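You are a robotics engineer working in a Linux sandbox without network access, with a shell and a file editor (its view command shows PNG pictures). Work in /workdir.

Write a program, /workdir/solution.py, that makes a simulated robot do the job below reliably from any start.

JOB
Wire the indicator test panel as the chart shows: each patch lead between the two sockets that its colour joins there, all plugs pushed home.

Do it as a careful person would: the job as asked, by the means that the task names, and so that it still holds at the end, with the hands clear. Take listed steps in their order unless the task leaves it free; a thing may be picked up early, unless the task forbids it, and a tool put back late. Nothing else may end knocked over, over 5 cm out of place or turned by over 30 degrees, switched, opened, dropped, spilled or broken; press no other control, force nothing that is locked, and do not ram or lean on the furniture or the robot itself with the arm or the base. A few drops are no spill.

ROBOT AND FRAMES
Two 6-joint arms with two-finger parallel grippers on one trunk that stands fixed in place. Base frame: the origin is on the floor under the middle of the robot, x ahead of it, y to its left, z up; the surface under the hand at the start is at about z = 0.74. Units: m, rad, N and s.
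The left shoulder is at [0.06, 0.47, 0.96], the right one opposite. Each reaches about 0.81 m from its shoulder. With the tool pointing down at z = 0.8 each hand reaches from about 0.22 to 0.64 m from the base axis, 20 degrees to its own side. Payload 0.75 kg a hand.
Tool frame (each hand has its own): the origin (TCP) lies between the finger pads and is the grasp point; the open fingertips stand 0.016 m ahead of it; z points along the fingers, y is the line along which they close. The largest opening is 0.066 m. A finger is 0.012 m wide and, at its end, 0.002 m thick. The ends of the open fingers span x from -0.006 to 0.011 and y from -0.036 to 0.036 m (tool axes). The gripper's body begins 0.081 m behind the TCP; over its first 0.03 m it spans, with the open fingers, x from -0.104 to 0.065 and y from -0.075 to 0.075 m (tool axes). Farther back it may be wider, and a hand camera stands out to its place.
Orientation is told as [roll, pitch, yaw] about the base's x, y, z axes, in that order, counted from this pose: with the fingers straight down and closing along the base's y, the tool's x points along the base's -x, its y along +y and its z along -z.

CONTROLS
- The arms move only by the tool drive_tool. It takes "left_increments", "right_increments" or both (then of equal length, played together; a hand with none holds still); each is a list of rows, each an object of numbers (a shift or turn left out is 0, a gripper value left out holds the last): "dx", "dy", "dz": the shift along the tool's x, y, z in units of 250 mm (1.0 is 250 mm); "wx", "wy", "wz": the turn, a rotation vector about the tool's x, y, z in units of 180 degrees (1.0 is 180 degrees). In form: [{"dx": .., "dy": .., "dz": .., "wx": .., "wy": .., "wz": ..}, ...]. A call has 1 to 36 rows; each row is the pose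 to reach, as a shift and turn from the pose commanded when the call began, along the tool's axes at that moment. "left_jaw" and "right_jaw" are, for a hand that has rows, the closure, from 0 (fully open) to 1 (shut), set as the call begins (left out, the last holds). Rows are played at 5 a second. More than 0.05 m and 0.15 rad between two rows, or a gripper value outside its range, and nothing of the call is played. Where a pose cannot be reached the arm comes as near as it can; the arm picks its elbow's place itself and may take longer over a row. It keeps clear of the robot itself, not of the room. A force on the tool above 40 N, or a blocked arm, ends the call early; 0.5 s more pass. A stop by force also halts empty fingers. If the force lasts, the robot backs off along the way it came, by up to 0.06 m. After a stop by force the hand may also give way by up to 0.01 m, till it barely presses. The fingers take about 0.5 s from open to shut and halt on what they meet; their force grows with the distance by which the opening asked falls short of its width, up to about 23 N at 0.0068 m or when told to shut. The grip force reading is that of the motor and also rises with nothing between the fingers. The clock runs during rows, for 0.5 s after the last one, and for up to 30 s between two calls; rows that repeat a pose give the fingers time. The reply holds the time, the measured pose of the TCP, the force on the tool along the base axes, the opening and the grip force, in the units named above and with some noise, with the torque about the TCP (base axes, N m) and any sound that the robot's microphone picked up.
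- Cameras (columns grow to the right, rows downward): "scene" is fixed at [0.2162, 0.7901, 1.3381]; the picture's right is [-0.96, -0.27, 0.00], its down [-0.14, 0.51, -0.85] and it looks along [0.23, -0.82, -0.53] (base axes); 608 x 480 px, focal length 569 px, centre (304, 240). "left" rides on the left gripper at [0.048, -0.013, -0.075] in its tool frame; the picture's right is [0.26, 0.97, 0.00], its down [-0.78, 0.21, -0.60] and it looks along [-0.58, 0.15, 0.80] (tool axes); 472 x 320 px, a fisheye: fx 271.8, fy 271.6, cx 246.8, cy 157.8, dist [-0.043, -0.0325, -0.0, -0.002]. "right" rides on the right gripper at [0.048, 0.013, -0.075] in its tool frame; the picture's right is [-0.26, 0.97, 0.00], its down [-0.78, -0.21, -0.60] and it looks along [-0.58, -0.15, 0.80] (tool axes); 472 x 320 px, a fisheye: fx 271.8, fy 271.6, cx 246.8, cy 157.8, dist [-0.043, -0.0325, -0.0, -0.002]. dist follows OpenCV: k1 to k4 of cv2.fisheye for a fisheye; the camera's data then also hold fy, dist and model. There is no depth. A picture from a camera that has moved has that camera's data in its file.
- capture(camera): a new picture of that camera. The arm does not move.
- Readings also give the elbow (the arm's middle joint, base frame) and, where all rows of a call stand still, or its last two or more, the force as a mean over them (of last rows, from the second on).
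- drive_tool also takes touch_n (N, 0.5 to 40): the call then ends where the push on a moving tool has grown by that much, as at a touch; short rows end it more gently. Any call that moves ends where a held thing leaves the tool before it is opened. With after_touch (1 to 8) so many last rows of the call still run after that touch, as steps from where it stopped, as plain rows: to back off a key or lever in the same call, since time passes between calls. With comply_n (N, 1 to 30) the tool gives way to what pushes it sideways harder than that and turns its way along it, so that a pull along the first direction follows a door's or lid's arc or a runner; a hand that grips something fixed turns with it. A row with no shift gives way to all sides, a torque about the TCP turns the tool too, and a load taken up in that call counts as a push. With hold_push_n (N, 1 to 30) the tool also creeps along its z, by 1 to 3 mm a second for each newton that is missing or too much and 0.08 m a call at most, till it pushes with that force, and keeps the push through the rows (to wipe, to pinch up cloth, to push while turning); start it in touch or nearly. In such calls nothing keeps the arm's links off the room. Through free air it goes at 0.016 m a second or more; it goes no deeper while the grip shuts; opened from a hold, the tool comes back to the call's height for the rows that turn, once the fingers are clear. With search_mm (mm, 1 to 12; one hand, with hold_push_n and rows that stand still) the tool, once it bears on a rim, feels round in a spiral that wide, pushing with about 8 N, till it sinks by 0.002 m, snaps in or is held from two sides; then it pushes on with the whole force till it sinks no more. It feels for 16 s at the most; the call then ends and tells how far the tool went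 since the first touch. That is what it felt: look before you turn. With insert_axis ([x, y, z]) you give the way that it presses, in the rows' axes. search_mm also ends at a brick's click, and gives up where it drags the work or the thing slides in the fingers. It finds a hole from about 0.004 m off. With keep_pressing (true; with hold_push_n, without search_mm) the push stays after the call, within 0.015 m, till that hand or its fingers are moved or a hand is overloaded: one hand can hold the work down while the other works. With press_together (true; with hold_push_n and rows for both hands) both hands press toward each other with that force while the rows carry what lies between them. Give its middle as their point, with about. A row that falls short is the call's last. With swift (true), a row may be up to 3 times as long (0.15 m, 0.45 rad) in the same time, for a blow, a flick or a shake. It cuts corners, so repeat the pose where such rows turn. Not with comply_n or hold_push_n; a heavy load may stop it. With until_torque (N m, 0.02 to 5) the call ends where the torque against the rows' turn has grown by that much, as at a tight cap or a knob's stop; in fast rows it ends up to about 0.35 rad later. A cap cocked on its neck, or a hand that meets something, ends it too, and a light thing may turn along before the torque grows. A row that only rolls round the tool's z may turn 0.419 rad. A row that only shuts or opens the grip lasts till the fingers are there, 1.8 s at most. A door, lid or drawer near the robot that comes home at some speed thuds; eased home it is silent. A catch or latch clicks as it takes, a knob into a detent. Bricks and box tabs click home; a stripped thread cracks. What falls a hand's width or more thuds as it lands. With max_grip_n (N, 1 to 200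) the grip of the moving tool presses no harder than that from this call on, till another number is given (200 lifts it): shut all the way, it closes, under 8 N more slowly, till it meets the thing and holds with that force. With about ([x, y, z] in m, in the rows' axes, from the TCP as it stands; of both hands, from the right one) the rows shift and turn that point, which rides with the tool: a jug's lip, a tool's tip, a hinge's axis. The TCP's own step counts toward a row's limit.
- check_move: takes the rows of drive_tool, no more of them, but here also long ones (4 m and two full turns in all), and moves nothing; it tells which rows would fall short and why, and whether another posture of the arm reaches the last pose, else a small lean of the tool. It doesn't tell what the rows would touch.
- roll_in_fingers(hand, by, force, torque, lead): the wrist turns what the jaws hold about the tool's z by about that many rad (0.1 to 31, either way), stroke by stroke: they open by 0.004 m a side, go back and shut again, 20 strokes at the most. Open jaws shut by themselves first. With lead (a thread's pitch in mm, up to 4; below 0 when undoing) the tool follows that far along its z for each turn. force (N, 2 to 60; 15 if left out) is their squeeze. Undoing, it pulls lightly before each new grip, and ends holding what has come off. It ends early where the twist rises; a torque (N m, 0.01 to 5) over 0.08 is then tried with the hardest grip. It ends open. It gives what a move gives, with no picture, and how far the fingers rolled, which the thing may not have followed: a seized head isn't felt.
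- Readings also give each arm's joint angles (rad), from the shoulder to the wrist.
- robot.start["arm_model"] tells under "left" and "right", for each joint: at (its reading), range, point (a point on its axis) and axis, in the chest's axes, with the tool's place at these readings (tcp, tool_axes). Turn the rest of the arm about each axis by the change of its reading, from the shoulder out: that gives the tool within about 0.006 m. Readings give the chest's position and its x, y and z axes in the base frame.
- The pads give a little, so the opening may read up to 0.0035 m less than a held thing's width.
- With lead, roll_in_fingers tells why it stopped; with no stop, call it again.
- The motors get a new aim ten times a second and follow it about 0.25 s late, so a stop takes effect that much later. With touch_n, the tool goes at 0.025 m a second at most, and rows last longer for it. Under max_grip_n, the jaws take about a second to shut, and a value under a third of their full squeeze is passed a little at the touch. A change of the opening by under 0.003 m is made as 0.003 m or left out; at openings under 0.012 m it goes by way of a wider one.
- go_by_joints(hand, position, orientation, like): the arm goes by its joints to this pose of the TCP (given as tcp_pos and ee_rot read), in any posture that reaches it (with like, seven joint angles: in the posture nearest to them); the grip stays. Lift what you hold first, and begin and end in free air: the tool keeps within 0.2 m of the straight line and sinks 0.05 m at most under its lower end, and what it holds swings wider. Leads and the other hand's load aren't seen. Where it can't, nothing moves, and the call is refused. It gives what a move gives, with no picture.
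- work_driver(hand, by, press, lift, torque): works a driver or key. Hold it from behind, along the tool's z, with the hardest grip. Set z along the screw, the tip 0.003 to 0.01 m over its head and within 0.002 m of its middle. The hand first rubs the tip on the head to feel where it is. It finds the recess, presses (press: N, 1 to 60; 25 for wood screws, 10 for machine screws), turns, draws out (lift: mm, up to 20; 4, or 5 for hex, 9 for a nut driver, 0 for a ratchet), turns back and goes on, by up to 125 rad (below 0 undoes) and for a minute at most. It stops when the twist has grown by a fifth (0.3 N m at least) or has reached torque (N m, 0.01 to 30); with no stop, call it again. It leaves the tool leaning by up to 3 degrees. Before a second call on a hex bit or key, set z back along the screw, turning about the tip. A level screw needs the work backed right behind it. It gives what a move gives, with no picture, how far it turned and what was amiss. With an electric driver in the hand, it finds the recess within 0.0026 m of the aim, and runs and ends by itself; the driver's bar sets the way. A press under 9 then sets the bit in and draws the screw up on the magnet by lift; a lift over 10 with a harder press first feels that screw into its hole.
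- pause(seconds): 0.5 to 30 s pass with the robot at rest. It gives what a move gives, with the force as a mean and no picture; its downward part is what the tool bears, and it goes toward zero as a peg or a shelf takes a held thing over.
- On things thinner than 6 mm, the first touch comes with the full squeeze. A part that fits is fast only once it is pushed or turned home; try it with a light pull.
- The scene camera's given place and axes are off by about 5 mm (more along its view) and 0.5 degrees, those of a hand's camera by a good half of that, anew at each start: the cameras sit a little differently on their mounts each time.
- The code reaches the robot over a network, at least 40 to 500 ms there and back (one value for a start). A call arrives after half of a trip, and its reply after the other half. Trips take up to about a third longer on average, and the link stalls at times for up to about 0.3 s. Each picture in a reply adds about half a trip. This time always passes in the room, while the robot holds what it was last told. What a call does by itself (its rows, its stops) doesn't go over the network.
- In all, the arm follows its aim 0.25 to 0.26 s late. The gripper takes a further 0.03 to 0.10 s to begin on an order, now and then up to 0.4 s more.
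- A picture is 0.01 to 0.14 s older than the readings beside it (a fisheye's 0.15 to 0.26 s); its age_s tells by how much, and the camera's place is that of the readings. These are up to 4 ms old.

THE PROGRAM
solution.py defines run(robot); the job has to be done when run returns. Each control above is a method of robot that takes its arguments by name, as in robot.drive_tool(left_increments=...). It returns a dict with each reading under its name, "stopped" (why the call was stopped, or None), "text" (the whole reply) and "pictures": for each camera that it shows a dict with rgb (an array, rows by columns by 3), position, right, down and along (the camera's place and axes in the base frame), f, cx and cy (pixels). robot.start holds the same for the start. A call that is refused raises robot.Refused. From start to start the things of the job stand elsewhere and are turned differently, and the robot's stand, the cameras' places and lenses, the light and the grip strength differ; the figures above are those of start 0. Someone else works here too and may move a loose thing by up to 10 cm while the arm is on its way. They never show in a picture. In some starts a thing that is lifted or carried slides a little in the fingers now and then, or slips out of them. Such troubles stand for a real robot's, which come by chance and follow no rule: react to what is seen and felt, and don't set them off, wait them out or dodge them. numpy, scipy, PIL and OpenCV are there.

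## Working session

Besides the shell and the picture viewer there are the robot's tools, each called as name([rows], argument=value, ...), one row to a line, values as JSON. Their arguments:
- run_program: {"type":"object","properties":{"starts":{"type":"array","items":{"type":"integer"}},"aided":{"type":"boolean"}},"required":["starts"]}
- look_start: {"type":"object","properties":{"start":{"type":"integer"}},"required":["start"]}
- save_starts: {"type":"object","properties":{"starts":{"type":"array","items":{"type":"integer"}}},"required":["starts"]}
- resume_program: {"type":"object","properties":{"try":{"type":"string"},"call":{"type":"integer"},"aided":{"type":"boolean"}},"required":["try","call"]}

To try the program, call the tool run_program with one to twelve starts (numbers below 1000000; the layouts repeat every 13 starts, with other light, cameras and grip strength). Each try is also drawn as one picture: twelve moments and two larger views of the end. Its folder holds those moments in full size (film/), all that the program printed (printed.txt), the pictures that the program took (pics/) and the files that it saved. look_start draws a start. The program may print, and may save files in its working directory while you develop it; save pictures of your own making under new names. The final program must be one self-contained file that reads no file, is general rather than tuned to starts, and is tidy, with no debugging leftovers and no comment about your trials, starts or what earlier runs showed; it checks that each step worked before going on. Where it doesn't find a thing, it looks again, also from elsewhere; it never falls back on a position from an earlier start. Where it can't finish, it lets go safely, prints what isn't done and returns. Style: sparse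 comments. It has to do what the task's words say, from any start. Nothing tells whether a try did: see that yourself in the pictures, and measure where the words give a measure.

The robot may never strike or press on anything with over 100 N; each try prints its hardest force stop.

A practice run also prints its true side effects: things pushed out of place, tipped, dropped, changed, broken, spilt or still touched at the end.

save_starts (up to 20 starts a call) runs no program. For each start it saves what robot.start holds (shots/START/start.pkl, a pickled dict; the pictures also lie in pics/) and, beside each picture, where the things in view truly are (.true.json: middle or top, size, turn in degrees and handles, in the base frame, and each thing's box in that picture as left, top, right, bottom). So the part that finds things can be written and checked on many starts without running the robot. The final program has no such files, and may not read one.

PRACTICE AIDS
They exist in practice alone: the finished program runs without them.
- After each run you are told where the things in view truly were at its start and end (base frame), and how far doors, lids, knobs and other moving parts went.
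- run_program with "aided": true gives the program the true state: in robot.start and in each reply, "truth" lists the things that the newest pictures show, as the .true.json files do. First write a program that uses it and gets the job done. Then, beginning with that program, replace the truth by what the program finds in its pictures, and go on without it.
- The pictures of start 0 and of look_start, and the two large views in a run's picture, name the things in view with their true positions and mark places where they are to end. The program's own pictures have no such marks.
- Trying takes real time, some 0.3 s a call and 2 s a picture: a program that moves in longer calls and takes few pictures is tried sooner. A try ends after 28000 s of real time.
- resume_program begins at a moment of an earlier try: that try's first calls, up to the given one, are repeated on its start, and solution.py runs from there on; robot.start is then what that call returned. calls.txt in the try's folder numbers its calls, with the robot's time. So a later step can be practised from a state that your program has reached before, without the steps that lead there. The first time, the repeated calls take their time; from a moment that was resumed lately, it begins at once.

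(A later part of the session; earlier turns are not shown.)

```bash
cd /workdir && cat src/20_panel.py src/40_arm.py
```

```text
# ---------------------------------------------------------------- the panel

PANEL_HALF, PANEL_HEIGHT = 0.289, 0.074
GROUP_Y = 0.145 * np.array([1.5, 0.5, -0.5, -1.5])
SOCKET_Y = (GROUP_Y[:, None] + [0.034, -0.034]).ravel()
SOCKET_Z, DISC_RADIUS = 0.037, 0.00805
BAND_HALF, BAND_LOW, BAND_HIGH = 0.068, 0.0547, 0.0719
SOCKET_NAMES = ["FUSE IN", "FUSE OUT", "BATTERY +", "BATTERY -", "FLASHER FEED", "FLASHER LOAD", "LAMP -", "LAMP +"]
# Sizes of the printed words: the groups' titles, and the labels under the sockets.
TITLE_WIDTHS = (0.046, 0.084, 0.083, 0.052)
LABEL_SIZES = ((0.02, 0.015), (0.045, 0.015), (0.012, 0.013), (0.02, 0.005),
               (0.047, 0.012), (0.047, 0.012), (0.02, 0.005), (0.012, 0.013))


def socket_place(number):
    return np.array([0.0, SOCKET_Y[number], SOCKET_Z])


def face_edges():
    """Points, tangents and directions from dark to light on the printed face."""
    parts = []
    for y in GROUP_Y:
        left, right = y + BAND_HALF, y - BAND_HALF
        parts.append(edge_points([0, left, BAND_LOW], [0, right, BAND_LOW], -Z, 26))
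        parts.append(edge_points([0, left, BAND_HIGH], [0, right, BAND_HIGH], Z, 14))
        for end, outward in ((left, Y), (right, -Y)):
            parts.append(edge_points([0, end, BAND_LOW + 0.002], [0, end, BAND_HIGH - 0.002], outward, 5))
    for number in range(len(SOCKET_Y)):
        angles = np.linspace(0, 2 * np.pi, 16, endpoint=False)
        radial = np.outer(np.cos(angles), Y) + np.outer(np.sin(angles), Z)
        parts.append(np.stack([socket_place(number) + DISC_RADIUS * radial, np.cross(X, radial), radial], axis=1))
    parts.append(edge_points([0, PANEL_HALF, 0.0003], [0, -PANEL_HALF, 0.0003], Z, 80))
    return np.concatenate(parts).transpose(1, 0, 2)


FACE_EDGES = face_edges()
FACE_CELL = 0.0025


def contrast(image, seen):
    """Brightness against that of the surroundings; zero where nothing is seen."""
    seen = seen.astype(np.float32)
    level = np.log(image.astype(np.float32) + 15)
    near, wide = (cv2.GaussianBlur(level * seen, (0, 0), s) / (cv2.GaussianBlur(seen, (0, 0), s) + 1e-3) for s in (0.9, 5))
    return np.clip(near - wide, -0.5, 0.5) * seen


def face_pattern():
    y, z = np.meshgrid(np.arange(0.30, -0.3001, -FACE_CELL), np.arange(0.08, -0.0051, -FACE_CELL))
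    shade = np.where((z > 0) & (z < PANEL_HEIGHT) & (np.abs(y) < PANEL_HALF), 190.0, 120.0)
    for middle, width in zip(GROUP_Y, TITLE_WIDTHS):
        shade[(np.abs(y - middle) < BAND_HALF) & (z > BAND_LOW) & (z < BAND_HIGH)] = 55
        shade[(np.abs(y - middle) < width / 2) & (z > BAND_LOW + 0.002) & (z < BAND_HIGH - 0.002)] = 110
    for middle, (width, height) in zip(SOCKET_Y, LABEL_SIZES):
        shade[np.hypot(y - middle, z - SOCKET_Z) < DISC_RADIUS] = 80
        shade[(np.abs(y - middle) < width / 2) & (z < 0.024) & (z > 0.024 - height)] = 115
    return contrast(shade, np.ones(shade.shape))


FACE_PATTERN = face_pattern()


def search_face(view, span):
    """Likely corrections (shift, turn) of the camera's pose, the best first. span: x, y, z and yaw."""
    reach_y, reach_z = (FACE_CELL * np.ceil(s / FACE_CELL) for s in span[1:3])
    columns = np.arange(-0.30 - reach_y, 0.3001 + reach_y, FACE_CELL)
    rows = np.arange(-0.08 - reach_z, 0.0051 + reach_z, FACE_CELL)
    grid = plane_grid(np.zeros(3), -Y, -Z, columns, rows)
    blue = np.ascontiguousarray(view.rgb[..., 2])

    def around(reach, step):
        return step * np.arange(-int(reach / step), int(reach / step) + 1)

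    found = []
    step = float(np.clip(-0.05 * view.position[0], 0.006, 0.015))
    for depth, roll, yaw in itertools.product(around(span[0], step), (-0.04, 0.0, 0.04), around(span[3], 0.05)):
        rotation = np.array([roll, 0.0, yaw])
        image, seen = view.placed(view.position + depth * X, turn(rotation) @ view.axes).rectify(grid, blue)
        score = cv2.matchTemplate(contrast(image, seen), FACE_PATTERN, cv2.TM_CCORR)
        score -= 0.35 * cv2.matchTemplate(seen.astype(np.float32), FACE_PATTERN ** 2, cv2.TM_CCORR)
        _, best, _, (column, row) = cv2.minMaxLoc(score)
        found.append((best, np.array([depth, column * FACE_CELL - reach_y, row * FACE_CELL - reach_z]), rotation))
    return sorted(found, key=lambda f: -f[0])


def fit_face(view, pivot, cov, start, reaches):
    """Fits a shift and a turn about the pivot that put the camera where it truly is."""
    def outline(x):
        rotation = turn(x[3:6])
        moved = view.placed(pivot + x[:3] + rotation @ (view.position - pivot), rotation @ view.axes)
        pixels, normals = moved.outline(*FACE_EDGES)
        return pixels + x[6] * normals, normals

    blue = view.rgb[..., 2].astype(np.float32)
    least = max(3.0, 0.025 * np.percentile(blue, 85))
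    return EdgeFit(view, blue, outline, np.zeros(7), block_diag(cov, 0.15 ** 2), reaches, least, start=np.r_[start, 0.0])


def face_found(fit):
    on_sides = np.abs(FACE_EDGES[1][:, 2]) > 0.7
    return fit.inliers.sum() >= 18 and fit.share > 0.55 and (fit.inliers & on_sides).sum() >= 4


def locate_by_face(view, pivot, cov, span):
    """The fit of the face in this view, or None; span is how far off the camera's pose may be."""
    fits = [fit_face(view, pivot, cov, np.zeros(6), (7, 4, 2, 1.5))] if span[1] < 0.04 else []
    if not (fits and face_found(fits[0]) and fits[0].share > 0.8):
        for _, shift, rotation in search_face(view, span)[:3]:
            start = np.r_[shift + (np.eye(3) - turn(rotation)) @ (view.position - pivot), rotation]
            fits.append(fit_face(view, pivot, cov, start, (6, 4, 3, 2, 1.5)))
    return max(filter(face_found, fits), key=lambda f: f.inliers.sum(), default=None)


# ---------------------------------------------------------------- the fingers

# One finger in the tool frame, with y counted outward from its tip's inner face.
TIP_NEAR, TIP_FAR = np.array([0.008, 0.0003, 0.017]), np.array([-0.0018, 0.0, 0.0159])
FINGER_FAR, FINGER_BACK = np.array([-0.015, 0.0035, -0.02]), np.array([0.0117, 0.0119, -0.005])
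FINGER_PARTS = [
    np.array([TIP_NEAR, TIP_FAR, [-0.029, 0.007, -0.058], [-0.02, 0.03, -0.058], [0.018, 0.03, -0.04], [0.019, 0.006, -0.045]]),
    np.array([[x, y, z] for x, z in ((0.018, -0.044), (0.025, -0.05), (0.027, -0.057), (0.02, -0.07), (-0.02, -0.07))
              for y in (0.007, 0.03)]),
]


def both_fingers(points, width):
    return [(np.asarray(points) + [0, width / 2, 0]) * [1, side, 1] for side in (1, -1)]


def finger_mask(view, width, margin=3):
    """Where the fingers are in a view that is placed in the tool frame."""
    mask = np.zeros(view.clear.shape, np.uint8)
    for part in FINGER_PARTS:
        for corners in both_fingers(part, width):
            for trio in itertools.combinations(corners, 3):
                rim = np.concatenate([np.linspace(trio[i - 1], trio[i], 6) for i in range(3)])
                cv2.fillPoly(mask, [np.round(view.project(rim)).astype(np.int32)], 1)
    return cv2.dilate(mask, cv2.getStructuringElement(cv2.MORPH_ELLIPSE, (2 * margin + 1,) * 2)) > 0


def fit_mount(view, brightest, width):
    """The camera's true place in the tool frame, from the outline of the open fingers."""
    inside = np.array([0.005, 0.003, 0.005])
    edges = np.concatenate([edge_points(a + 0.1 * (b - a), b - 0.1 * (b - a), (a + b) / 2 - inside, count) for a, b, count in
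                            ((TIP_FAR, FINGER_FAR, 14), (TIP_NEAR, TIP_FAR, 8), (FINGER_BACK, TIP_NEAR, 12))])
    points = np.concatenate(both_fingers(edges[:, 0], width))
    tangents = np.concatenate(both_fingers(edges[:, 1], 0))
    pixels = view.project(points)
    along = unit(view.project(points + 1e-4 * tangents) - pixels)
    normals = np.column_stack([along[:, 1], -along[:, 0]])
    middles = np.repeat(view.project(np.array(both_fingers(inside, width))), len(edges), axis=0)
    normals *= np.sign(((pixels - middles) * normals).sum(1))[:, None]

    def outline(x):
        return view.placed(view.position + x, view.axes).project(points), normals

    image = np.minimum(brightest, np.percentile(brightest, 60)).astype(np.float32)
    fits = [EdgeFit(view, image, outline, np.zeros(3), variances([0.005] * 3), (20, 14, 8, 4, 2), 6.0, start=start)
            for start in (np.zeros(3), 0.006 * X, -0.006 * X)]
    best = max(fits, key=lambda f: f.share)
    return (view.position + best.x, best.share)


# ---------------------------------------------------------------- the arms

class Linkage:
    """An arm's kinematics in the base frame, as its motors read them."""

    def __init__(self, model, chest):
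        joints = [i for i, axis in enumerate(model["axis"]) if np.any(axis)]
        self.joints = joints
        self.home = np.array(model["at"])[joints]
        self.limits = np.array(model["range"])[joints]
        self.points = np.array(model["point"])[joints] + chest
        self.axes = unit(np.array(model["axis"])[joints])
        self.tcp = np.array(model["tcp"]) + chest
        u, _, vt = np.linalg.svd(np.array(model["tool_axes"]).T)
        self.tool = u @ vt

    def forward(self, angles):
        """The tool's place, its axes and the Jacobian."""
        rotation, shift, axes, points = np.eye(3), np.zeros(3), [], []
        for step, axis, point in zip(turn(self.axes * (angles - self.home)[:, None]), self.axes, self.points):
            axes.append(rotation @ axis)
            points.append(rotation @ point + shift)
            shift = shift + rotation @ (point - step @ point)
            rotation = rotation @ step
        place = rotation @ self.tcp + shift
        return place, rotation @ self.tool, np.vstack([np.cross(axes, place - np.array(points)).T, np.array(axes).T])

    def solve(self, place, axes, angles):
        """Joint angles for a pose, near the given ones, and what is left of the way."""
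        for _ in range(40):
            at, rotation, jacobian = self.forward(angles)
            miss = np.r_[place - at, turn_between(rotation, axes)]
            if np.abs(miss).max() < 1e-6:
                break
            step = np.linalg.solve(jacobian.T @ jacobian + 1e-5 * np.eye(6), jacobian.T @ miss)
            angles = angles + step / max(1.0, np.abs(step).max() / 0.4)
        return angles, np.abs(miss).max()


class Friction:
    """How far each joint stays behind its command: a band whose middle and half width are learnt."""

    def __init__(self):
        self.band = np.column_stack([np.zeros(6), [0.0025, 0.016, 0.008, 0.005, 0.004, 0.004]])
        self.cov = np.array([variances(0.006, 0.2 * half + 0.0005) for half in self.band[:, 1]])

    def lag(self, directions):
        return self.band[:, 0] - directions * self.band[:, 1]

    def loosen(self, amount):
        self.cov[:, 0, 0] += amount ** 2
        self.cov[:, 1, 1] += (0.3 * amount) ** 2

    def learn(self, directions, lags):
        for joint in np.flatnonzero(directions):
            row = np.array([1.0, -directions[joint]])
            gain = self.cov[joint] @ row / (row @ self.cov[joint] @ row + 0.001 ** 2)
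            self.band[joint] += gain * (lags[joint] - row @ self.band[joint])
            self.cov[joint] -= np.outer(gain, row @ self.cov[joint])
        self.band[:, 1] = np.clip(self.band[:, 1], 0.001, [0.006, 0.026, 0.014, 0.009, 0.009, 0.009])


class Hand:
    """One arm with its gripper and camera. Poses given and returned are true ones, in the panel's frame."""

    OPENING = 0.066

    def __init__(self, robot, name):
        self.robot, self.name = robot, name
        self.side = 1 if name == "left" else -1
        self.linkage = Linkage(robot.start["arm_model"][name], np.array(robot.start["chest position"]))
        self.angles = self.linkage.home
        self.read(robot.start)
        place, axes = self.linkage.forward(self.angles)[:2]
        self.command = (place, axes)
        view = View(robot.start["pictures"][name])
        self.given_mount = (axes.T @ (view.position - place), axes.T @ view.axes)
        self.mount = self.given_mount
        self.friction = Friction()
        self.origin, self.to_panel = np.zeros(3), np.eye(3)
        # Errors of the readings: shift of the base (3), joint offsets (6), sag under gravity (6), the rest (6).
        self.errors = np.zeros(21)
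        self.errors_cov = variances([0.015] * 3, [0.03, 0.02, 0.03, 0.06, 0.06, 0.06], [1e-4, 0.05, 0.05, 0.1, 0.15, 0.02],
                                    self.REST)
        self.seen_at = self.pose()

    REST = np.array([0.002, 0.002, 0.002, 0.008, 0.008, 0.008])

    def read(self, reply):
        self.width = reply[self.name + "_width"]
        self.force = np.array(reply[self.name + "_wrist_force"])
        axes = Rotation.from_euler("xyz", reply[self.name + "_ee_rot"]).as_matrix() @ FINGERS_DOWN
        guess = np.array(reply[self.name + "_joint angles"])[self.linkage.joints]
        self.angles = self.linkage.solve(np.array(reply[self.name + "_tcp_pos"]), axes, guess)[0]

    def _levers(self, angles):
        _, axes, jacobian = self.linkage.forward(angles)
        return -(jacobian[:3].T + np.cross(jacobian[3:].T, -0.12 * axes[:, 2]))[:, 2]

    def _bend(self, angles):
        return self.errors[3:9] + self.errors[9:15] * self._levers(angles)

    def pose(self):
        place, axes, _ = self.linkage.forward(self.angles + self._bend(self.angles))
        return (self.to_panel @ (place - self.origin) + self.errors[:3] + self.errors[15:18],
                turn(self.errors[18:]) @ self.to_panel @ axes)

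    def angles_for(self, place, axes, near):
        """The readings at which the tool truly has this pose, and what is left of the way."""
        place = self.to_panel.T @ (place - self.errors[:3] - self.errors[15:18]) + self.origin
        bent, miss = self.linkage.solve(place, self.to_panel.T @ turn(-self.errors[18:]) @ axes, near + self._bend(near))
        return bent - self._bend(bent - self._bend(bent)), miss

    def ease(self, place, axes):
        """How far the arm stays from its limits at this pose, in rad; negative where it is out of reach."""
        angles, miss = self.angles_for(place, axes, self.linkage.home)
        if miss > 1e-4:
            return -1.0 - miss
        room = np.minimum(angles - self.linkage.limits[:, 0], self.linkage.limits[:, 1] - angles)
        return min(room.min(), angles[4] - 0.1)

    def snap(self):
        """A picture placed in the tool frame."""
        view = View(self.robot.capture(camera=self.name)["pictures"][self.name])
        axes = view.axes @ self.given_mount[1].T
        self.angles = self.linkage.solve(view.position - axes @ self.given_mount[0], axes, self.angles)[0]
        return view.placed(*self.mount)

    def in_room(self, view):
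        place, axes = self.pose()
        return view.placed(place + axes @ self.mount[0], axes @ self.mount[1])

    def locate(self, view):
        """Learns the arm's errors from the panel's face in the view; tells whether it was found."""
        place, axes = self.pose()
        way = np.linalg.norm(place - self.seen_at[0]) + 0.2 * np.linalg.norm(turn_between(self.seen_at[1], axes))
        kept = np.r_[np.ones(15), np.full(6, np.exp(-0.04 - way / 0.25))]
        self.errors = self.errors * kept
        self.errors_cov = self.errors_cov * np.outer(kept, kept) + np.diag(np.r_[np.zeros(15), self.REST ** 2] * (1 - kept ** 2))
        jacobian = np.kron(np.eye(2), self.to_panel) @ self.linkage.forward(self.angles + self._bend(self.angles))[2]
        effect = np.hstack([np.eye(6)[:, :3], jacobian, jacobian * self._levers(self.angles), np.eye(6)])
        self.cov = effect @ self.errors_cov @ effect.T
        spread = np.sqrt(np.diag(self.cov))
        span = np.clip(3 * (spread[:3] + 0.25 * spread[3:].max()), 0.012, 0.06)
        fit = locate_by_face(self.in_room(view), self.pose()[0], self.cov, np.r_[span, min(0.16, 3 * spread[5])])
        found = fit is not None and fit.surprise < 7
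        if found:
            gain = self.errors_cov @ effect.T @ np.linalg.inv(self.cov)
            self.errors = self.errors + gain @ fit.x[:6]
            self.errors_cov = self.errors_cov - gain @ (self.cov - fit.cov[:6, :6]) @ gain.T
            self.cov = fit.cov[:6, :6]
        self.seen_at, self.face_fit = self.pose(), fit
        return found

    def look(self):
        """A picture placed in the panel's frame, with the fingers masked."""
        view = self.snap()
        view.clear[finger_mask(view, self.width)] = 0
        self.located = self.locate(view)
        return self.in_room(view)

    def drive(self, commands, width=None, **options):
        """Plays commanded poses of the base frame."""
        place, axes = self.command
        rows = [dict(zip(("dx", "dy", "dz", "wx", "wy", "wz"),
                         np.r_[axes.T @ (p - place) / 0.25, axes.T @ turn_between(axes, a) / np.pi].tolist()))
                for p, a in commands]
        options[self.name + "_increments"] = rows
        if width is not None:
            options[self.name + "_jaw"] = float(np.clip(1 - width / self.OPENING, 0, 1))
        reply = self.robot.drive_tool(**options)
        self.read(reply)
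        self.command = commands[-1]
        if reply["stopped"] or "hold_push_n" in options:
            self.command = self.linkage.forward(self.angles - self.friction.lag(0))[:2]
            self.friction.loosen(0.01)
        return reply

    def move(self, *poses, step=0.03, width=None, free=True, **options):
        """Goes through the poses on straight lines, leading each joint by its friction."""
        place, axes = self.pose()
        path = [self.angles]
        for goal, goal_axes in poses:
            rotation = turn_between(axes, goal_axes)
            count = int(np.ceil(max(np.linalg.norm(goal - place) / step, np.linalg.norm(rotation) / 0.1, 1)))
            for share in np.arange(1, count + 1) / count:
                path.append(self.angles_for(place + share * (goal - place), turn(share * rotation) @ axes, path[-1])[0])
            place, axes = goal, goal_axes
        stuck_at, directions, commands = path[0], np.zeros(6), []
        for angles in path[1:]:
            moves = np.abs(angles - stuck_at) > 0.0008
            directions = np.where(moves, np.sign(angles - stuck_at), directions)
            stuck_at = np.where(moves, angles, stuck_at)
            commands.append(self.linkage.forward(angles - self.friction.lag(directions))[:2])
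        first = self.linkage.forward(path[0] - self.friction.lag(np.sign(path[1] - path[0]) * (np.abs(path[1] - path[0]) > 0.0008)))[:2]
        commands = [first] + commands
        for start in range(0, len(commands), 36):
            reply = self.drive(commands[start:start + 36], width, **options)
            if reply["stopped"]:
                return reply
        if free:
            self.friction.loosen(0.001 + 0.01 * np.abs(path[-1] - path[0]).max())
            lags = self.angles - self.linkage.solve(*self.command, self.angles)[0]
            went = (self.angles - path[0]) * directions > 0.0008
            outside = (lags - self.friction.lag(directions)) * directions < 0
            self.friction.learn(directions * (went | outside | (len(path) > 4)), lags)
        return reply

    def settle(self, place, axes, within=0.0007, tries=4, **options):
        for _ in range(tries):
            if np.linalg.norm(self.pose()[0] - place) < within:
                break
            self.move((place, axes), **options)
        return np.linalg.norm(self.pose()[0] - place)
```

```bash
cd /workdir && cat dev/e4.py dev/hook.py dev/mont.py; cat runs/005_start1/dbg.txt; ls runs/005_start1/pics
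```

```text
D = np.radians
def setup(robot):
    hands = [Hand(robot, n) for n in ('left', 'right')]
    for h in hands:
        h.move((np.array([0.30, 0.36 * h.side, 1.0]), tool_axes(D(15))))
    v = View(robot.capture(camera='scene')['pictures']['scene']); org = np.array([0.55, 0.0, 0.74]); v = v.placed(v.position - org, v.axes)
    f = locate_by_face(v, np.zeros(3), variances(0.1, 0.2, 0.01, 0.005, 0.005, 0.1), (0.09, 0.2, 0.02, 0))
    org = org - f.x[:3]; org[2] = 0.74; plog('origin', org * 1000, np.degrees(f.x[3:6]))
    for h in hands:
        h.origin = org; h.seen_at = h.pose()
    return hands, org
def calib(h):
    vs = []
    for p, t in (([-0.25, 0.15, 0.22], 5), ([-0.2, 0.08, 0.16], -15)):
        h.move((np.array(p) * [1, h.side, 1], tool_axes(D(t)))); vs.append(h.snap())
    mp, sh = fit_mount(vs[0], np.max([v.rgb.mean(2) for v in vs], 0), h.width); plog('mount', (mp - h.mount[0]) * 1000, sh)
    h.mount = (mp, h.mount[1])
    for p, t in (([-0.22, 0.12, 0.16], 10), ([-0.12, 0.12, 0.07], 20)):
        go(h, np.array(p) * [1, h.side, 1], tool_axes(D(t))); look(h)
def go(h, p, R, **kw):
    r = h.move((p, R), **kw); P, A = h.pose(); plog('go', p * 1000, 'err', (P - p) * 1000, np.degrees(turn_between(R, A)), 'F', h.force, 'w', h.width, r[h.name + '_finger_force']); return r
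def settle(h, p, R):
    for _ in range(4):
        if np.linalg.norm(h.pose()[0] - p) < 0.0007: break
        go(h, p, R)
def look(h):
    P0, A0 = h.pose(); v = h.look(); P, A = h.pose(); f = h.face_fit
    plog('look', h.located, 'at', P * 1000, 'corr', (P - P0) * 1000, np.degrees(turn_between(A0, A)), 'sd', np.sqrt(np.diag(h.cov)) * 1000, f and (int(f.inliers.sum()), round(float(f.share), 2), round(float(f.surprise), 1)))
    VIEWS.append((len(REC.log) - 1, h.name, v, P, A, h.width, REC.truth)); pickle.dump(VIEWS, open('views.pkl', 'wb')) if False else None
    return v
VIEWS = []
def dump():
    pickle.dump([(i, n, dict(v.__dict__), P, A, w, t) for i, n, v, P, A, w, t in VIEWS], open('views.pkl', 'wb'))
def run(robot):
  try:
    hands, org = setup(robot); h = hands[0]; calib(h)
    org = np.array([0.552, 0.052, 0.74])
    for colour, idx, sock, tilt in (('black', 0, 3, 20), ('red', 0, 0, 12)):
        robot.capture(camera='scene')
        t = [t for t in robot.truth if t['name'] == colour + ' banana plug'][idx]; plog(t)
        c = np.array(t['centre']) - org; c[2] = 0.0065; yaw = D(t['yaw'] - 90); R = tool_axes(D(tilt), yaw)
        g = c - 0.008 * heading(yaw); tcp = g - R @ np.array([0.003, 0, 0.011]); tcp[2] = -(R @ TIP_NEAR)[2]
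        go(h, tcp + [0, 0, 0.06], R, width=0.034); look(h)
        go(h, tcp + [0, 0, 0.022], R); settle(h, tcp + [0, 0, 0.022], R); look(h)
        go(h, tcp, R, step=0.005); look(h)
        go(h, tcp - [0, 0, 0.003], R, step=0.005, free=False); look(h)
        r = h.drive([h.command] * 3, width=0); plog('grip', h.width, r['left_finger_force']); look(h)
        go(h, tcp + [0, 0, 0.04], R, step=0.01); look(h)
        R = tool_axes(D(tilt)); hold = np.array([0.003, 0, 0.011])
        for d in (0.07, 0.045):
            p = socket_place(sock) - d * X - R @ hold
            go(h, p, R, step=0.02); look(h); settle(h, p, R); look(h)
        robot.capture(camera='scene'); plog([t for t in robot.truth if t['name'] == colour + ' banana plug'])
        for d in (0.04, 0.036, 0.032, 0.028, 0.024, 0.02, 0.016, 0.012, 0.008):
            p = socket_place(sock) - d * X - R @ hold
            go(h, p, R, step=0.002, free=False); look(h); plog([(t['centre'], t['yaw'], t['tilt']) for t in robot.truth if t['name'] == colour + ' banana plug'])
        P, R = h.pose(); go(h, P, R, free=False); r = h.drive([h.command] * 3, width=0.03); look(h)
        go(h, P + [-0.02, 0, 0.06], R); look(h)
  finally:
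    dump()


# ======== development hook
import pickle, traceback
np.set_printoptions(precision=1, suppress=True, linewidth=200)
class Rec:
    def __init__(s, robot):
        s.r = robot; s.start = robot.start; s.Refused = robot.Refused; s.log = [('start', {}, robot.start)]; s.truth = robot.start.get('truth')
    def __getattr__(s, name):
        def f(**kw):
            r = getattr(s.r, name)(**kw); s.log.append((name, kw, r))
            if r.get('truth') is not None: s.truth = r['truth']
            if r.get('stopped'): plog('STOPPED', r['stopped'])
            extra = [l for l in r.get('text', '').split('\n') if not l.startswith(('time', 'left', 'right', 'chest', 'taken', 'stopped'))]
            if extra: plog('TEXT', extra)
            return r
        return f
REC = None
def plog(*a):
    with open('dbg.txt', 'a') as f: print('[%d]' % (len(REC.log) - 1), *[round(float(x), 4) if isinstance(x, (float, np.floating)) else x for x in a], file=f)
_run = run
def run(robot):
    global REC
    REC = Rec(robot)
    try:
        _run(REC)
    except Exception:
        plog(traceback.format_exc()); print('CRASH', traceback.format_exc()[-600:])
    finally:
        pickle.dump(REC.log, open('log.pkl', 'wb'))
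import sys, glob
from PIL import Image, ImageDraw
def mont(files, out, cols=3, scale=1.0, rot=True, labels=None):
    ims=[]
    for f in files:
        im=Image.open(f).convert('RGB') if isinstance(f,str) else Image.fromarray(f)
        if rot and im.size==(472,320): im=im.rotate(180)
        if scale!=1: im=im.resize((int(im.width*scale),int(im.height*scale)),Image.BICUBIC)
        ims.append(im)
    w=max(i.width for i in ims); h=max(i.height for i in ims)
    W=Image.new('RGB',(w*cols,h*((len(ims)+cols-1)//cols)))
    for i,im in enumerate(ims):
        W.paste(im,(w*(i%cols),h*(i//cols)))
        lab=labels[i] if labels else (files[i].split('/')[-1] if isinstance(files[i],str) else '')
        ImageDraw.Draw(W).text((w*(i%cols)+3,h*(i//cols)+3),str(lab),fill=(255,0,255))
    W.save(out)
if __name__=='__main__':
    mont(sys.argv[4:], sys.argv[1], int(sys.argv[2]), float(sys.argv[3]))
import cv2, numpy as np
def overlay(view, pixels, fit=None, scale=2, im=None):
    if im is None: im=cv2.resize(view.rgb,None,fx=scale,fy=scale,interpolation=cv2.INTER_CUBIC)
    for i,u in enumerate(pixels):
        if fit is not None and not fit.visible[i]: continue
        col=(0,255,255) if fit is None else ((0,255,0) if fit.inliers[i] else (255,0,255))
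        cv2.circle(im,tuple(int(round(((a+.5)*scale-.5)*8)) for a in u),8,col,-1,cv2.LINE_AA,3)
    return im
[3] origin [546.4  53.2 740. ] [ 0.1 -0.2  0. ]
[7] mount [1.5 2.7 2. ] 1.0
[8] go [-220.  120.  160.] err [ 0.8  0.4 -2.4] [ 0.2  0.2 -0.5] F [ 7.1 -8.6 -2.3] w 0.066 0.0
[9] look True at [-226.9  112.   156.9] corr [-7.7 -8.4 -0.7] [ 0.1 -2.1 -4.6] sd [0.9 1.8 1.3 3.6 5.8 5.6] (183, 1.0, 1.3)
[10] go [-120.  120.   70.] err [ 0.4 -1.3  1.9] [-0.1 -0.  -0.1] F [-7.3  6.5  2.4] w 0.066 0.0
[11] look True at [-119.1  120.3   69.2] corr [ 0.5  1.6 -2.7] [ 0.2 -0.6 -0.1] sd [0.7 0.6 0.7 2.4 6.6 4.7] (114, 0.99, 1.3)
[12] {'name': 'black banana plug', 'centre': [0.5, 0.305, 0.746], 'size': [0.013, 0.013, 0.056], 'yaw': 60.0, 'tilt': 90, 'foot_top_z': [0.74, 0.753]}
[13] go [-59.7 257.5  78.7] err [-3.4 -2.8 -3.7] [-0.3  0.6  0.1] F [-9.4  3.   0.9] w 0.0341 0.1
[14] look True at [-61.4 255.5  75.8] corr [1.8 0.9 0.8] [-0.1 -0.2 -0.2] sd [1.2 0.6 0.4 5.6 8.5 7.1] (46, 1.0, 0.8)
[15] go [-59.7 257.5  40.7] err [ 0.  -0.3  0.8] [-0.4  0.2 -0.1] F [ 0.7 -1.6  5. ] w 0.0341 0.0
[16] go [-59.7 257.5  40.7] err [-0.2  0.2 -0.7] [0.3 0.  0.2] F [1.3 0.7 5.3] w 0.0341 0.1
[17] go [-59.7 257.5  40.7] err [-0.4 -0.   0.3] [ 0.1  0.1 -0.1] F [ 2.9 -2.  -5.9] w 0.0341 0.1
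[18] look True at [-59.7 257.   42.3] corr [ 0.4 -0.4  1.3] [-0.  -0.1  0.3] sd [0.7 0.4 0.3 3.6 8.  7.1] (48, 1.0, 0.9)
[19] go [-59.7 257.5  18.7] err [ 0.  -0.4 -0.4] [ 0.  -0.1 -0. ] F [ 2.2 -1.2  3.7] w 0.0341 0.1
[20] look True at [-59.6 256.7  18.2] corr [ 0.1 -0.4 -0.1] [ 0.  -0.3 -0.2] sd [0.4 0.3 0.4 2.8 7.1 6.1] (52, 1.0, 0.9)
[21] go [-59.7 257.5  15.7] err [ 0.7 -1.2  1.1] [-0.1 -0.1 -0.3] F [-8.5  2.   3. ] w 0.0341 0.0
[22] look True at [-59.1 256.2  16.9] corr [-0.  -0.1  0.1] [ 0.1 -0.1  0.2] sd [0.4 0.3 0.4 2.4 6.6 5.5] (52, 1.0, 0.6)
[23] grip 0.0114 30.3
[24] look False at [-58.7 256.   17. ] corr [-0.2 -0.4  0. ] [0. 0. 0.] sd [0.7 0.6 0.7 3.3 6.8 5.8] None
[25] go [-59.7 257.5  58.7] err [ 0.6  0.7 -0.6] [ 0.2  0.2 -0.2] F [-0.9  0.8 -7.3] w 0.0114 29.4
[26] look False at [-59.4 257.5  58.3] corr [-0.3 -0.6  0.3] [0.1 0.1 0. ] sd [1.4 1.4 1.4 5.6 7.7 7.1] None
[27] go [-70.9  38.5  48.4] err [2.8 1.8 2.2] [-0.1 -0.9  0.3] F [-10.1  11.1   1.7] w 0.0114 30.3
[28] look True at [-68.   38.9  49.8] corr [ 0.2 -1.4 -0.7] [ 0.2 -0.2  0.4] sd [0.2 0.2 0.3 0.8 4.8 1.1] (101, 0.94, 1.0)
[29] go [-70.9  38.5  48.4] err [-1.4  1.8 -0.5] [0.7 0.2 0.2] F [-2.7  2.9  0. ] w 0.0114 30.0
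[30] go [-70.9  38.5  48.4] err [ 2.2 -2.3  3.4] [-0.4 -0.2  0.2] F [-3.4  3.2  0.5] w 0.0114 30.0
[31] go [-70.9  38.5  48.4] err [ 2.1 -3.7  2.9] [-0.8 -0.5 -0.1] F [ 9.5 -9.7 -2.4] w 0.0114 30.4
[32] go [-70.9  38.5  48.4] err [0.1 0.6 0.5] [ 0.3 -0.2 -0.1] F [ 4.6 -3.6 -0.1] w 0.0114 30.4
[33] look True at [-69.9  39.2  48.8] corr [ 1.   0.1 -0. ] [ 0.1 -0.1  0. ] sd [0.2 0.2 0.3 0.7 3.9 1. ] (102, 0.94, 1.0)
[34] go [-45.9  38.5  48.4] err [ 0.2 -0.9 -1.1] [0.  0.1 0.3] F [-11.9  10.8   1.4] w 0.0114 29.9
[35] look True at [-45.1  37.5  47.6] corr [ 0.6 -0.1  0.3] [ 0.1 -0.  -0.1] sd [0.2 0.2 0.2 0.7 3.3 1. ] (119, 0.91, 0.4)
[36] go [-45.9  38.5  48.4] err [-0.9  0.1 -4.6] [ 0.   0.2 -0.3] F [ 11.8 -11.7  -5.4] w 0.0114 29.8
[37] go [-45.9  38.5  48.4] err [-0.7  0.2 -3.2] [ 0.1  0.3 -0.1] F [-0.9  0.4 -6.2] w 0.0114 30.1
[38] go [-45.9  38.5  48.4] err [-0.3  1.2 -1.4] [0.4 0.2 0.4] F [-0.2 -0.1 -5.9] w 0.0114 30.2
[39] go [-45.9  38.5  48.4] err [ 1.  -0.3 -0.2] [-0.1 -0.2  0.1] F [ 13.4 -13.3  -5.1] w 0.0114 29.6
[40] look True at [-44.6  37.9  48.8] corr [ 0.3 -0.3  0.6] [0.1 0.  0.1] sd [0.2 0.2 0.2 0.7 2.9 0.9] (121, 0.91, 0.5)
[41] [{'name': 'black banana plug', 'centre': [0.518, 0.093, 0.778], 'size': [0.013, 0.013, 0.056], 'yaw': 90.0, 'tilt': 90, 'foot_top_z': [0.771, 0.785]}, {'name': 'black banana plug', 'centre': [0.487, 0.25, 0.747], 'size': [0.013, 0.013, 0.056], 'yaw': 133.0, 'tilt': 90, 'foot_top_z': [0.74, 0.753]}]
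[42] go [-40.9  38.5  48.4] err [ 0.8 -1.4  3.6] [-0.7 -0.3  0.1] F [-12.8  11.1   2.6] w 0.0114 30.1
[43] look True at [-39.7  37.2  51.9] corr [ 0.4  0.1 -0.1] [ 0. -0. -0.] sd [0.2 0.2 0.1 0.8 2.7 1. ] (128, 0.92, 0.4)
[43] [([0.523, 0.092, 0.781], 90.0, 90), ([0.486, 0.25, 0.747], 135.0, 90)]
[44] go [-36.9  38.5  48.4] err [-2.  -1.8  2. ] [-0.2  0.1 -0.4] F [-17.5  12.5   3.1] w 0.0114 30.1
[45] look True at [-38.7  36.8  50.5] corr [0.3 0.  0.2] [ 0.1 -0.   0. ] sd [0.2 0.2 0.1 0.8 2.6 1. ] (122, 0.95, 0.6)
[45] [([0.524, 0.092, 0.78], 89.0, 95), ([0.486, 0.25, 0.747], 136.0, 90)]
[46] go [-32.9  38.5  48.4] err [-5.8 -3.6  0.3] [-0.2  0.3 -0.6] F [-19.   12.8   1.7] w 0.0114 30.3
[47] look True at [-38.4  34.8  48.9] corr [ 0.4 -0.   0.2] [0. 0. 0.] sd [0.2 0.2 0.1 0.8 2.6 1. ] (117, 0.94, 0.4)
[47] [([0.524, 0.09, 0.778], 89.0, 99), ([0.486, 0.25, 0.747], 136.0, 90)]
[48] go [-28.9  38.5  48.4] err [-8.9 -5.6 -1.7] [-0.1  1.  -0.3] F [-22.8  12.2   4.2] w 0.0114 30.2
[49] look True at [-37.6  32.9  46.8] corr [0.3 0.  0.1] [ 0.1 -0.   0. ] sd [0.2 0.2 0.1 0.9 2.7 1.2] (103, 0.92, 0.3)
[49] [([0.524, 0.088, 0.776], 89.0, 103), ([0.486, 0.25, 0.747], 136.0, 90)]
[50] go [-24.9  38.5  48.4] err [-12.1  -7.3  -4.4] [ 0.1  1.3 -0.4] F [-24.7  15.2   2.6] w 0.0117 30.4
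[51] look True at [-36.7  31.2  44.1] corr [0.4 0.  0.1] [ 0.1  0.  -0. ] sd [0.2 0.3 0.1 1.  2.8 1.3] (95, 0.92, 0.4)
[51] [([0.525, 0.086, 0.774], 88.0, 107), ([0.486, 0.25, 0.747], 137.0, 90)]
[52] go [-20.9  38.5  48.4] err [-14.8  -8.6  -7.8] [ 0.3  1.8 -1. ] F [-28.1  16.1   0.9] w 0.0117 30.4
[53] look True at [-35.1  29.9  40.8] corr [ 0.6 -0.   0.2] [ 0.1 -0.1 -0. ] sd [0.2 0.2 0.1 0.9 2.8 1.1] (90, 0.98, 0.6)
[53] [([0.526, 0.085, 0.772], 86.0, 112), ([0.486, 0.249, 0.747], 138.0, 90)]
[54] go [-16.9  38.5  48.4] err [-15.6 -10.9 -10.2] [ 0.2  1.8 -1. ] F [-26.9  15.7  -0.3] w 0.0116 30.1
[55] look True at [-32.2  27.9  38.5] corr [0.3 0.3 0.4] [ 0.1 -0.   0.1] sd [0.2 0.2 0.1 0.9 2.9 1.1] (89, 0.98, 0.3)
[55] [([0.527, 0.083, 0.77], 82.0, 121), ([0.487, 0.248, 0.747], 139.0, 90)]
[56] go [-12.9  38.5  48.4] err [-8.8 -9.2 -1.5] [-0.2  0.7 -1.2] F [-14.6   6.7  -2.3] w 0.0117 30.1
[57] look True at [-21.1  29.2  47.2] corr [ 0.6 -0.1  0.3] [ 0.1 -0.1 -0. ] sd [0.1 0.1 0.1 0.9 2.6 1.1] (122, 0.88, 0.5)
[57] [([0.537, 0.084, 0.78], 81.0, 150), ([0.489, 0.247, 0.747], 142.0, 90)]
[58] go [-8.9 38.5 48.4] err [-8.9 -9.7 -1.4] [-0.1  0.7 -1. ] F [-19.7  10.2   1.2] w 0.0117 30.3
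[59] look True at [-17.5  28.6  47. ] corr [ 0.3 -0.1  0. ] [ 0.1  0.  -0. ] sd [0.1 0.1 0.1 0.9 2.3 1.2] (118, 0.9, 0.5)
[59] [([0.54, 0.084, 0.78], 81.0, 157), ([0.489, 0.247, 0.747], 144.0, 90)]
[60] go [-17.5  28.6  47. ] err [-0.1 -0.3  0.4] [-0.1  0.   0. ] F [-8.3  6.7 -1.1] w 0.0116 29.8
[62] look True at [-17.   27.8  47.9] corr [ 0.5 -0.1  0.3] [ 0.1 -0.   0. ] sd [0.1 0.1 0.1 0.9 2.3 1. ] (114, 0.93, 0.8)
[63] go [-37.5  28.6 107. ] err [ 1.2 -1.5  1.1] [-0.3 -0.3 -0. ] F [ 14.3 -12.4  -3.1] w 0.0296 0.0
[64] look True at [-36.5  27.  108.3] corr [-0.1 -0.2  0.2] [0.1 0.6 0. ] sd [0.2 0.2 0.1 1.  1.8 0.9] (262, 1.0, 1.6)
[65] {'name': 'red banana plug', 'centre': [0.437, 0.112, 0.747], 'size': [0.013, 0.013, 0.056], 'yaw': 103.0, 'tilt': 90, 'foot_top_z': [0.74, 0.753]}
[66] go [-122.2   58.3   78.3] err [ 0.5 -0.   3.2] [-0.  -0.3 -0.2] F [ 10.1 -10.1  -3.9] w 0.0335 0.1
[67] look True at [-122.2   59.5   81.2] corr [-0.5  1.2 -0.3] [ 0.1 -0.1  0. ] sd [0.4 0.8 0.5 2.4 4.3 3.6] (90, 0.99, 0.7)
[68] go [-122.2   58.3   40.3] err [-1.1  0.1  1.5] [-0.2  0.   0.1] F [ 2.5 -2.5  2.7] w 0.0335 0.1
[69] go [-122.2   58.3   40.3] err [-0.4 -0.4 -1.3] [-0.   0.1 -0.4] F [-9.3  8.9  2.4] w 0.0335 0.1
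[70] go [-122.2   58.3   40.3] err [ 0.2  0.1 -0.2] [ 0.2  0.  -0.1] F [ 3.7 -4.  -5.6] w 0.0335 0.0
[71] look True at [-121.2   59.1   40.3] corr [0.7 0.7 0.3] [-0.1 -0.1  0.1] sd [0.5 0.7 0.6 2.6 4.8 4.6] (70, 0.96, 0.8)
[72] go [-122.2   58.3   18.3] err [ 1.3 -0.1  1.9] [-0.1 -0.4  0. ] F [ 2.5 -2.3  4.7] w 0.0337 0.4
[73] look True at [-120.1   58.7   19.9] corr [ 0.8  0.5 -0.3] [ 0.  0. -0.] sd [0.7 0.7 0.6 3.  5.5 5.3] (47, 1.0, 0.5)
[74] go [-122.2   58.3   15.3] err [ 0.4 -0.7  1.3] [-0.4  0.1  0.1] F [ 2.  -0.4  5.9] w 0.0337 0.1
[75] look True at [-121.3   57.9   16.4] corr [ 0.4  0.3 -0.3] [0.1 0.  0.1] sd [0.7 0.7 0.7 3.  5.8 5.4] (41, 1.0, 0.5)
[76] grip 0.0129 30.1
[77] look True at [-121.4   58.2   15.6] corr [ 0.6  0.2 -0.1] [ 0.1  0.  -0. ] sd [0.7 0.7 0.7 2.7 5.9 5.4] (29, 1.0, 0.4)
[78] go [-122.2   58.3   58.3] err [-0.2 -1.4  0.4] [-0.4  0.   0.3] F [ 0.1  0.7 -7.1] w 0.0123 30.1
[79] look True at [-123.3   57.4   58.8] corr [-0.9  0.4  0.2] [ 0.  -0.  -0.2] sd [0.5 0.8 0.7 2.4 5.8 4.2] (54, 0.98, 0.8)
[80] go [-69.4 251.5  48.4] err [-1.1 -2.3  1.1] [-0.5  0.   0.2] F [11.4 -5.  -4.2] w 0.0116 29.7
[81] look True at [-71.6 248.6  50.6] corr [-1.1 -0.6  1.1] [-0.1 -0.2  0.1] sd [0.7 0.4 0.4 2.7 6.7 4.4] (53, 0.96, 0.9)
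[82] go [-69.4 251.5  48.4] err [-1.3  1.1 -3.4] [ 0.   0.4 -0.2] F [-10.9   3.6   1.8] w 0.0116 29.6
[83] go [-69.4 251.5  48.4] err [ 0.4 -0.1  1.3] [ 0.  -0.1 -0.2] F [ 0.6  0.5 -6.3] w 0.0116 30.5
[84] go [-69.4 251.5  48.4] err [-0.8 -0.  -1.5] [-0.1  0.2 -0.1] F [-2.1  0.   3.2] w 0.0116 29.8
[85] go [-69.4 251.5  48.4] err [0.  0.2 0.2] [0.1 0.2 0.2] F [-1.5  1.  -7.9] w 0.0116 29.5
[86] look True at [-69.1 251.3  49. ] corr [ 0.2 -0.4  0.4] [ 0.2 -0.2  0.1] sd [0.6 0.4 0.4 2.4 6.  3.9] (48, 0.94, 0.5)
[87] go [-44.4 251.5  48.4] err [-1.2 -0.4 -0.2] [-0.3 -0.3  0.1] F [-10.9   3.4   1.3] w 0.0116 30.3
[88] look True at [-44.9 250.5  48.5] corr [ 0.6 -0.6  0.3] [ 0.1 -0.   0.2] sd [0.5 0.3 0.3 2.6 4.8 3.7] (45, 0.94, 0.7)
[89] go [-44.4 251.5  48.4] err [ 0.7  0.3 -0.6] [ 0.1  0.1 -0.1] F [-10.3   4.2   2. ] w 0.0116 29.5
[90] go [-44.4 251.5  48.4] err [0.3 0.6 0.5] [0.2 0.2 0.1] F [12.5 -4.4 -4.3] w 0.0116 29.7
[91] go [-44.4 251.5  48.4] err [-0.1  0.1  0.7] [0.1 0.1 0. ] F [ 2.9  0.  -1. ] w 0.0116 30.1
[92] go [-44.4 251.5  48.4] err [-0.1 -0.1  0.4] [-0.1  0.   0.1] F [ 6.5 -2.2  0.5] w 0.0116 30.2
[93] look True at [-44.2 251.3  49. ] corr [ 0.2 -0.1  0.2] [ 0.1 -0.1  0.1] sd [0.5 0.3 0.2 2.4 4.2 3.4] (46, 0.94, 0.6)
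[94] [{'name': 'red banana plug', 'centre': [0.514, 0.306, 0.78], 'size': [0.013, 0.013, 0.056], 'yaw': 90.0, 'tilt': 86, 'foot_top_z': [0.77, 0.789]}, {'name': 'red banana plug', 'centre': [0.451, 0.058, 0.747], 'size': [0.013, 0.013, 0.056], 'yaw': 45.0, 'tilt': 90, 'foot_top_z': [0.74, 0.753]}]
[95] go [-39.4 251.5  48.4] err [ 0.2 -0.2 -0. ] [-0.1  0.1  0.1] F [-11.    2.8   1.9] w 0.0116 30.0
[96] look True at [-39.  251.3  48.5] corr [ 0.2 -0.1  0.1] [ 0.1 -0.   0.1] sd [0.5 0.3 0.2 2.4 4.2 3.3] (42, 0.93, 0.5)
[96] [([0.519, 0.306, 0.779], 90.0, 86), ([0.451, 0.058, 0.747], 45.0, 90)]
[97] go [-35.4 251.5  48.4] err [0.6 0.6 0.1] [-0.   0.1  0.1] F [-11.3   3.1   1.7] w 0.0116 30.4
[98] look True at [-34.5 252.   48.7] corr [ 0.3 -0.1  0.2] [0.1 0.1 0. ] sd [0.3 0.2 0.2 2.5 3.4 3.1] (43, 0.86, 0.4)
[98] [([0.524, 0.307, 0.779], 90.0, 86), ([0.451, 0.058, 0.747], 43.0, 90)]
[99] go [-31.4 251.5  48.4] err [-2.6 -0.2 -2.1] [0.1 0.6 0.1] F [-17.7   4.8   4.6] w 0.0116 30.1
[100] look True at [-34.1 251.3  46.5] corr [-0.1 -0.   0.3] [0.1 0.  0.1] sd [0.3 0.2 0.2 2.6 3.3 3.2] (40, 0.85, 0.4)
[100] [([0.524, 0.306, 0.777], 91.0, 86), ([0.451, 0.058, 0.747], 43.0, 90)]
[101] go [-27.4 251.5  48.4] err [-6.2 -0.9 -4.8] [0.3 1.4 0.3] F [-24.2   6.9   4.6] w 0.0116 30.6
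[102] look True at [-33.5 250.5  43.7] corr [ 0.1 -0.1  0.2] [0.1 0.  0.1] sd [0.3 0.2 0.2 2.9 3.3 3.3] (37, 0.9, 0.4)
[102] [([0.524, 0.306, 0.774], 91.0, 89), ([0.451, 0.058, 0.747], 43.0, 90)]
[103] go [-23.4 251.5  48.4] err [-9.4 -1.2 -9.6] [0.3 2.3 0.3] F [-29.2   7.7   3.7] w 0.0117 29.6
[104] look True at [-32.2 250.4  38.9] corr [0.5 0.1 0.1] [ 0.  0. -0.] sd [0.4 0.2 0.2 3.6 4.2 3.5] (33, 0.89, 0.5)
[104] [([0.524, 0.305, 0.771], 90.0, 95), ([0.451, 0.058, 0.747], 43.0, 90)]
[105] go [-19.4 251.5  48.4] err [-12.4  -1.6  -8. ] [0.4 2.4 0.1] F [-29.9   5.1  -3.5] w 0.0117 30.2
[106] look True at [-31.7 249.9  40.6] corr [0.1 0.  0.2] [0.1 0.  0.1] sd [0.4 0.2 0.2 3.3 4.4 3.5] (34, 0.87, 0.5)
[106] [([0.524, 0.305, 0.772], 90.0, 93), ([0.451, 0.058, 0.747], 43.0, 90)]
[107] go [-15.4 251.5  48.4] err [-14.3  -2.1 -13.4] [ 0.6  3.1 -0. ] F [-32.    6.9   2.5] w 0.0117 30.3
[108] look True at [-29.3 249.6  34.9] corr [ 0.3  0.2 -0. ] [0.1 0.  0.1] sd [0.4 0.2 0.2 3.9 4.9 3.8] (34, 0.85, 0.5)
[108] [([0.524, 0.305, 0.767], 88.0, 103), ([0.451, 0.058, 0.747], 43.0, 90)]
[109] go [-11.4 251.5  48.4] err [-14.8  -2.6 -10.1] [ 0.5  3.  -0.1] F [-22.2   2.9  -4.2] w 0.0117 30.2
[110] look True at [-25.7 249.   38.5] corr [0.4 0.1 0.2] [ 0.1 -0.1  0. ] sd [0.4 0.2 0.2 4.3 5.1 3.9] (32, 0.8, 0.6)
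[110] [([0.524, 0.304, 0.77], 89.0, 100), ([0.451, 0.058, 0.747], 43.0, 90)]
[111] go [ -7.4 251.5  48.4] err [-14.5  -2.7 -14.6] [ 0.6  3.1 -0.2] F [-34.1   6.2   2.8] w 0.0117 30.4
[112] look True at [-21.5 248.5  33.4] corr [ 0.3 -0.3 -0.4] [ 0.1 -0.  -0. ] sd [0.4 0.2 0.2 4.5 5.4 4.1] (31, 0.79, 0.7)
[112] [([0.526, 0.304, 0.764], 86.0, 114), ([0.451, 0.058, 0.747], 43.0, 90)]
[113] go [-21.5 248.5  33.4] err [-0.3  0.1  0. ] [0.  0.1 0. ] F [-5.1  2.2 -1.1] w 0.0117 30.6
[115] look True at [-21.  248.2  33.7] corr [ 0.4 -0.2 -0.2] [ 0. -0. -0.] sd [0.3 0.1 0.2 4.3 5.2 3.9] (43, 0.96, 0.9)
[116] go [-41.5 248.5  93.4] err [ 0.4  0.7 -1. ] [-0.2  0.2  0.1] F [12.2 -4.1 -4.3] w 0.0296 0.0
[117] look True at [-41.5 249.1  93. ] corr [-0.3 -0.2  0.6] [-0.1  0.2 -0.2] sd [0.3 0.3 0.3 2.7 2.6 2.4] (107, 0.96, 0.7)
000_left.json
000_left.png
000_right.json
000_right.png
000_scene.json
000_scene.png
004_scene.json
004_scene.png
006_left.json
006_left.png
008_left.json
008_left.png
011_left.json
011_left.png
014_left.json
014_left.png
015_scene.json
015_scene.png
017_left.json
017_left.png
022_left.json
022_left.png
024_left.json
024_left.png
027_left.json
027_left.png
029_left.json
029_left.png
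031_left.json
031_left.png
034_left.json
034_left.png
040_left.json
040_left.png
042_left.json
042_left.png
048_left.json
048_left.png
049_scene.json
049_scene.png
051_left.json
051_left.png
053_left.json
053_left.png
056_left.json
056_left.png
058_left.json
058_left.png
061_left.json
061_left.png
063_left.json
063_left.png
066_left.json
066_left.png
068_left.json
068_left.png
071_left.json
071_left.png
074_left.json
074_left.png
077_left.json
077_left.png
078_scene.json
078_scene.png
080_left.json
080_left.png
085_left.json
085_left.png
087_left.json
087_left.png
089_left.json
089_left.png
092_left.json
092_left.png
094_left.json
094_left.png
097_left.json
097_left.png
103_left.json
103_left.png
105_left.json
105_left.png
111_left.json
111_left.png
112_scene.json
112_scene.png
114_left.json
114_left.png
116_left.json
116_left.png
118_left.json
118_left.png
121_left.json
121_left.png
123_left.json
123_left.png
125_left.json
125_left.png
128_left.json
128_left.png
130_left.json
130_left.png
133_left.json
133_left.png
136_left.json
136_left.png
138_left.json
138_left.png
```

```bash
cd /workdir && P=runs/005_start1/pics && python3 dev/mont.py view/m.png 3 1.3 $P/024_left.png $P/029_left.png $P/031_left.png $P/042_left.png $P/051_left.png $P/053_left.png $P/111_left.png $P/116_left.png $P/118_left.png
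```

```text
(no output)
```

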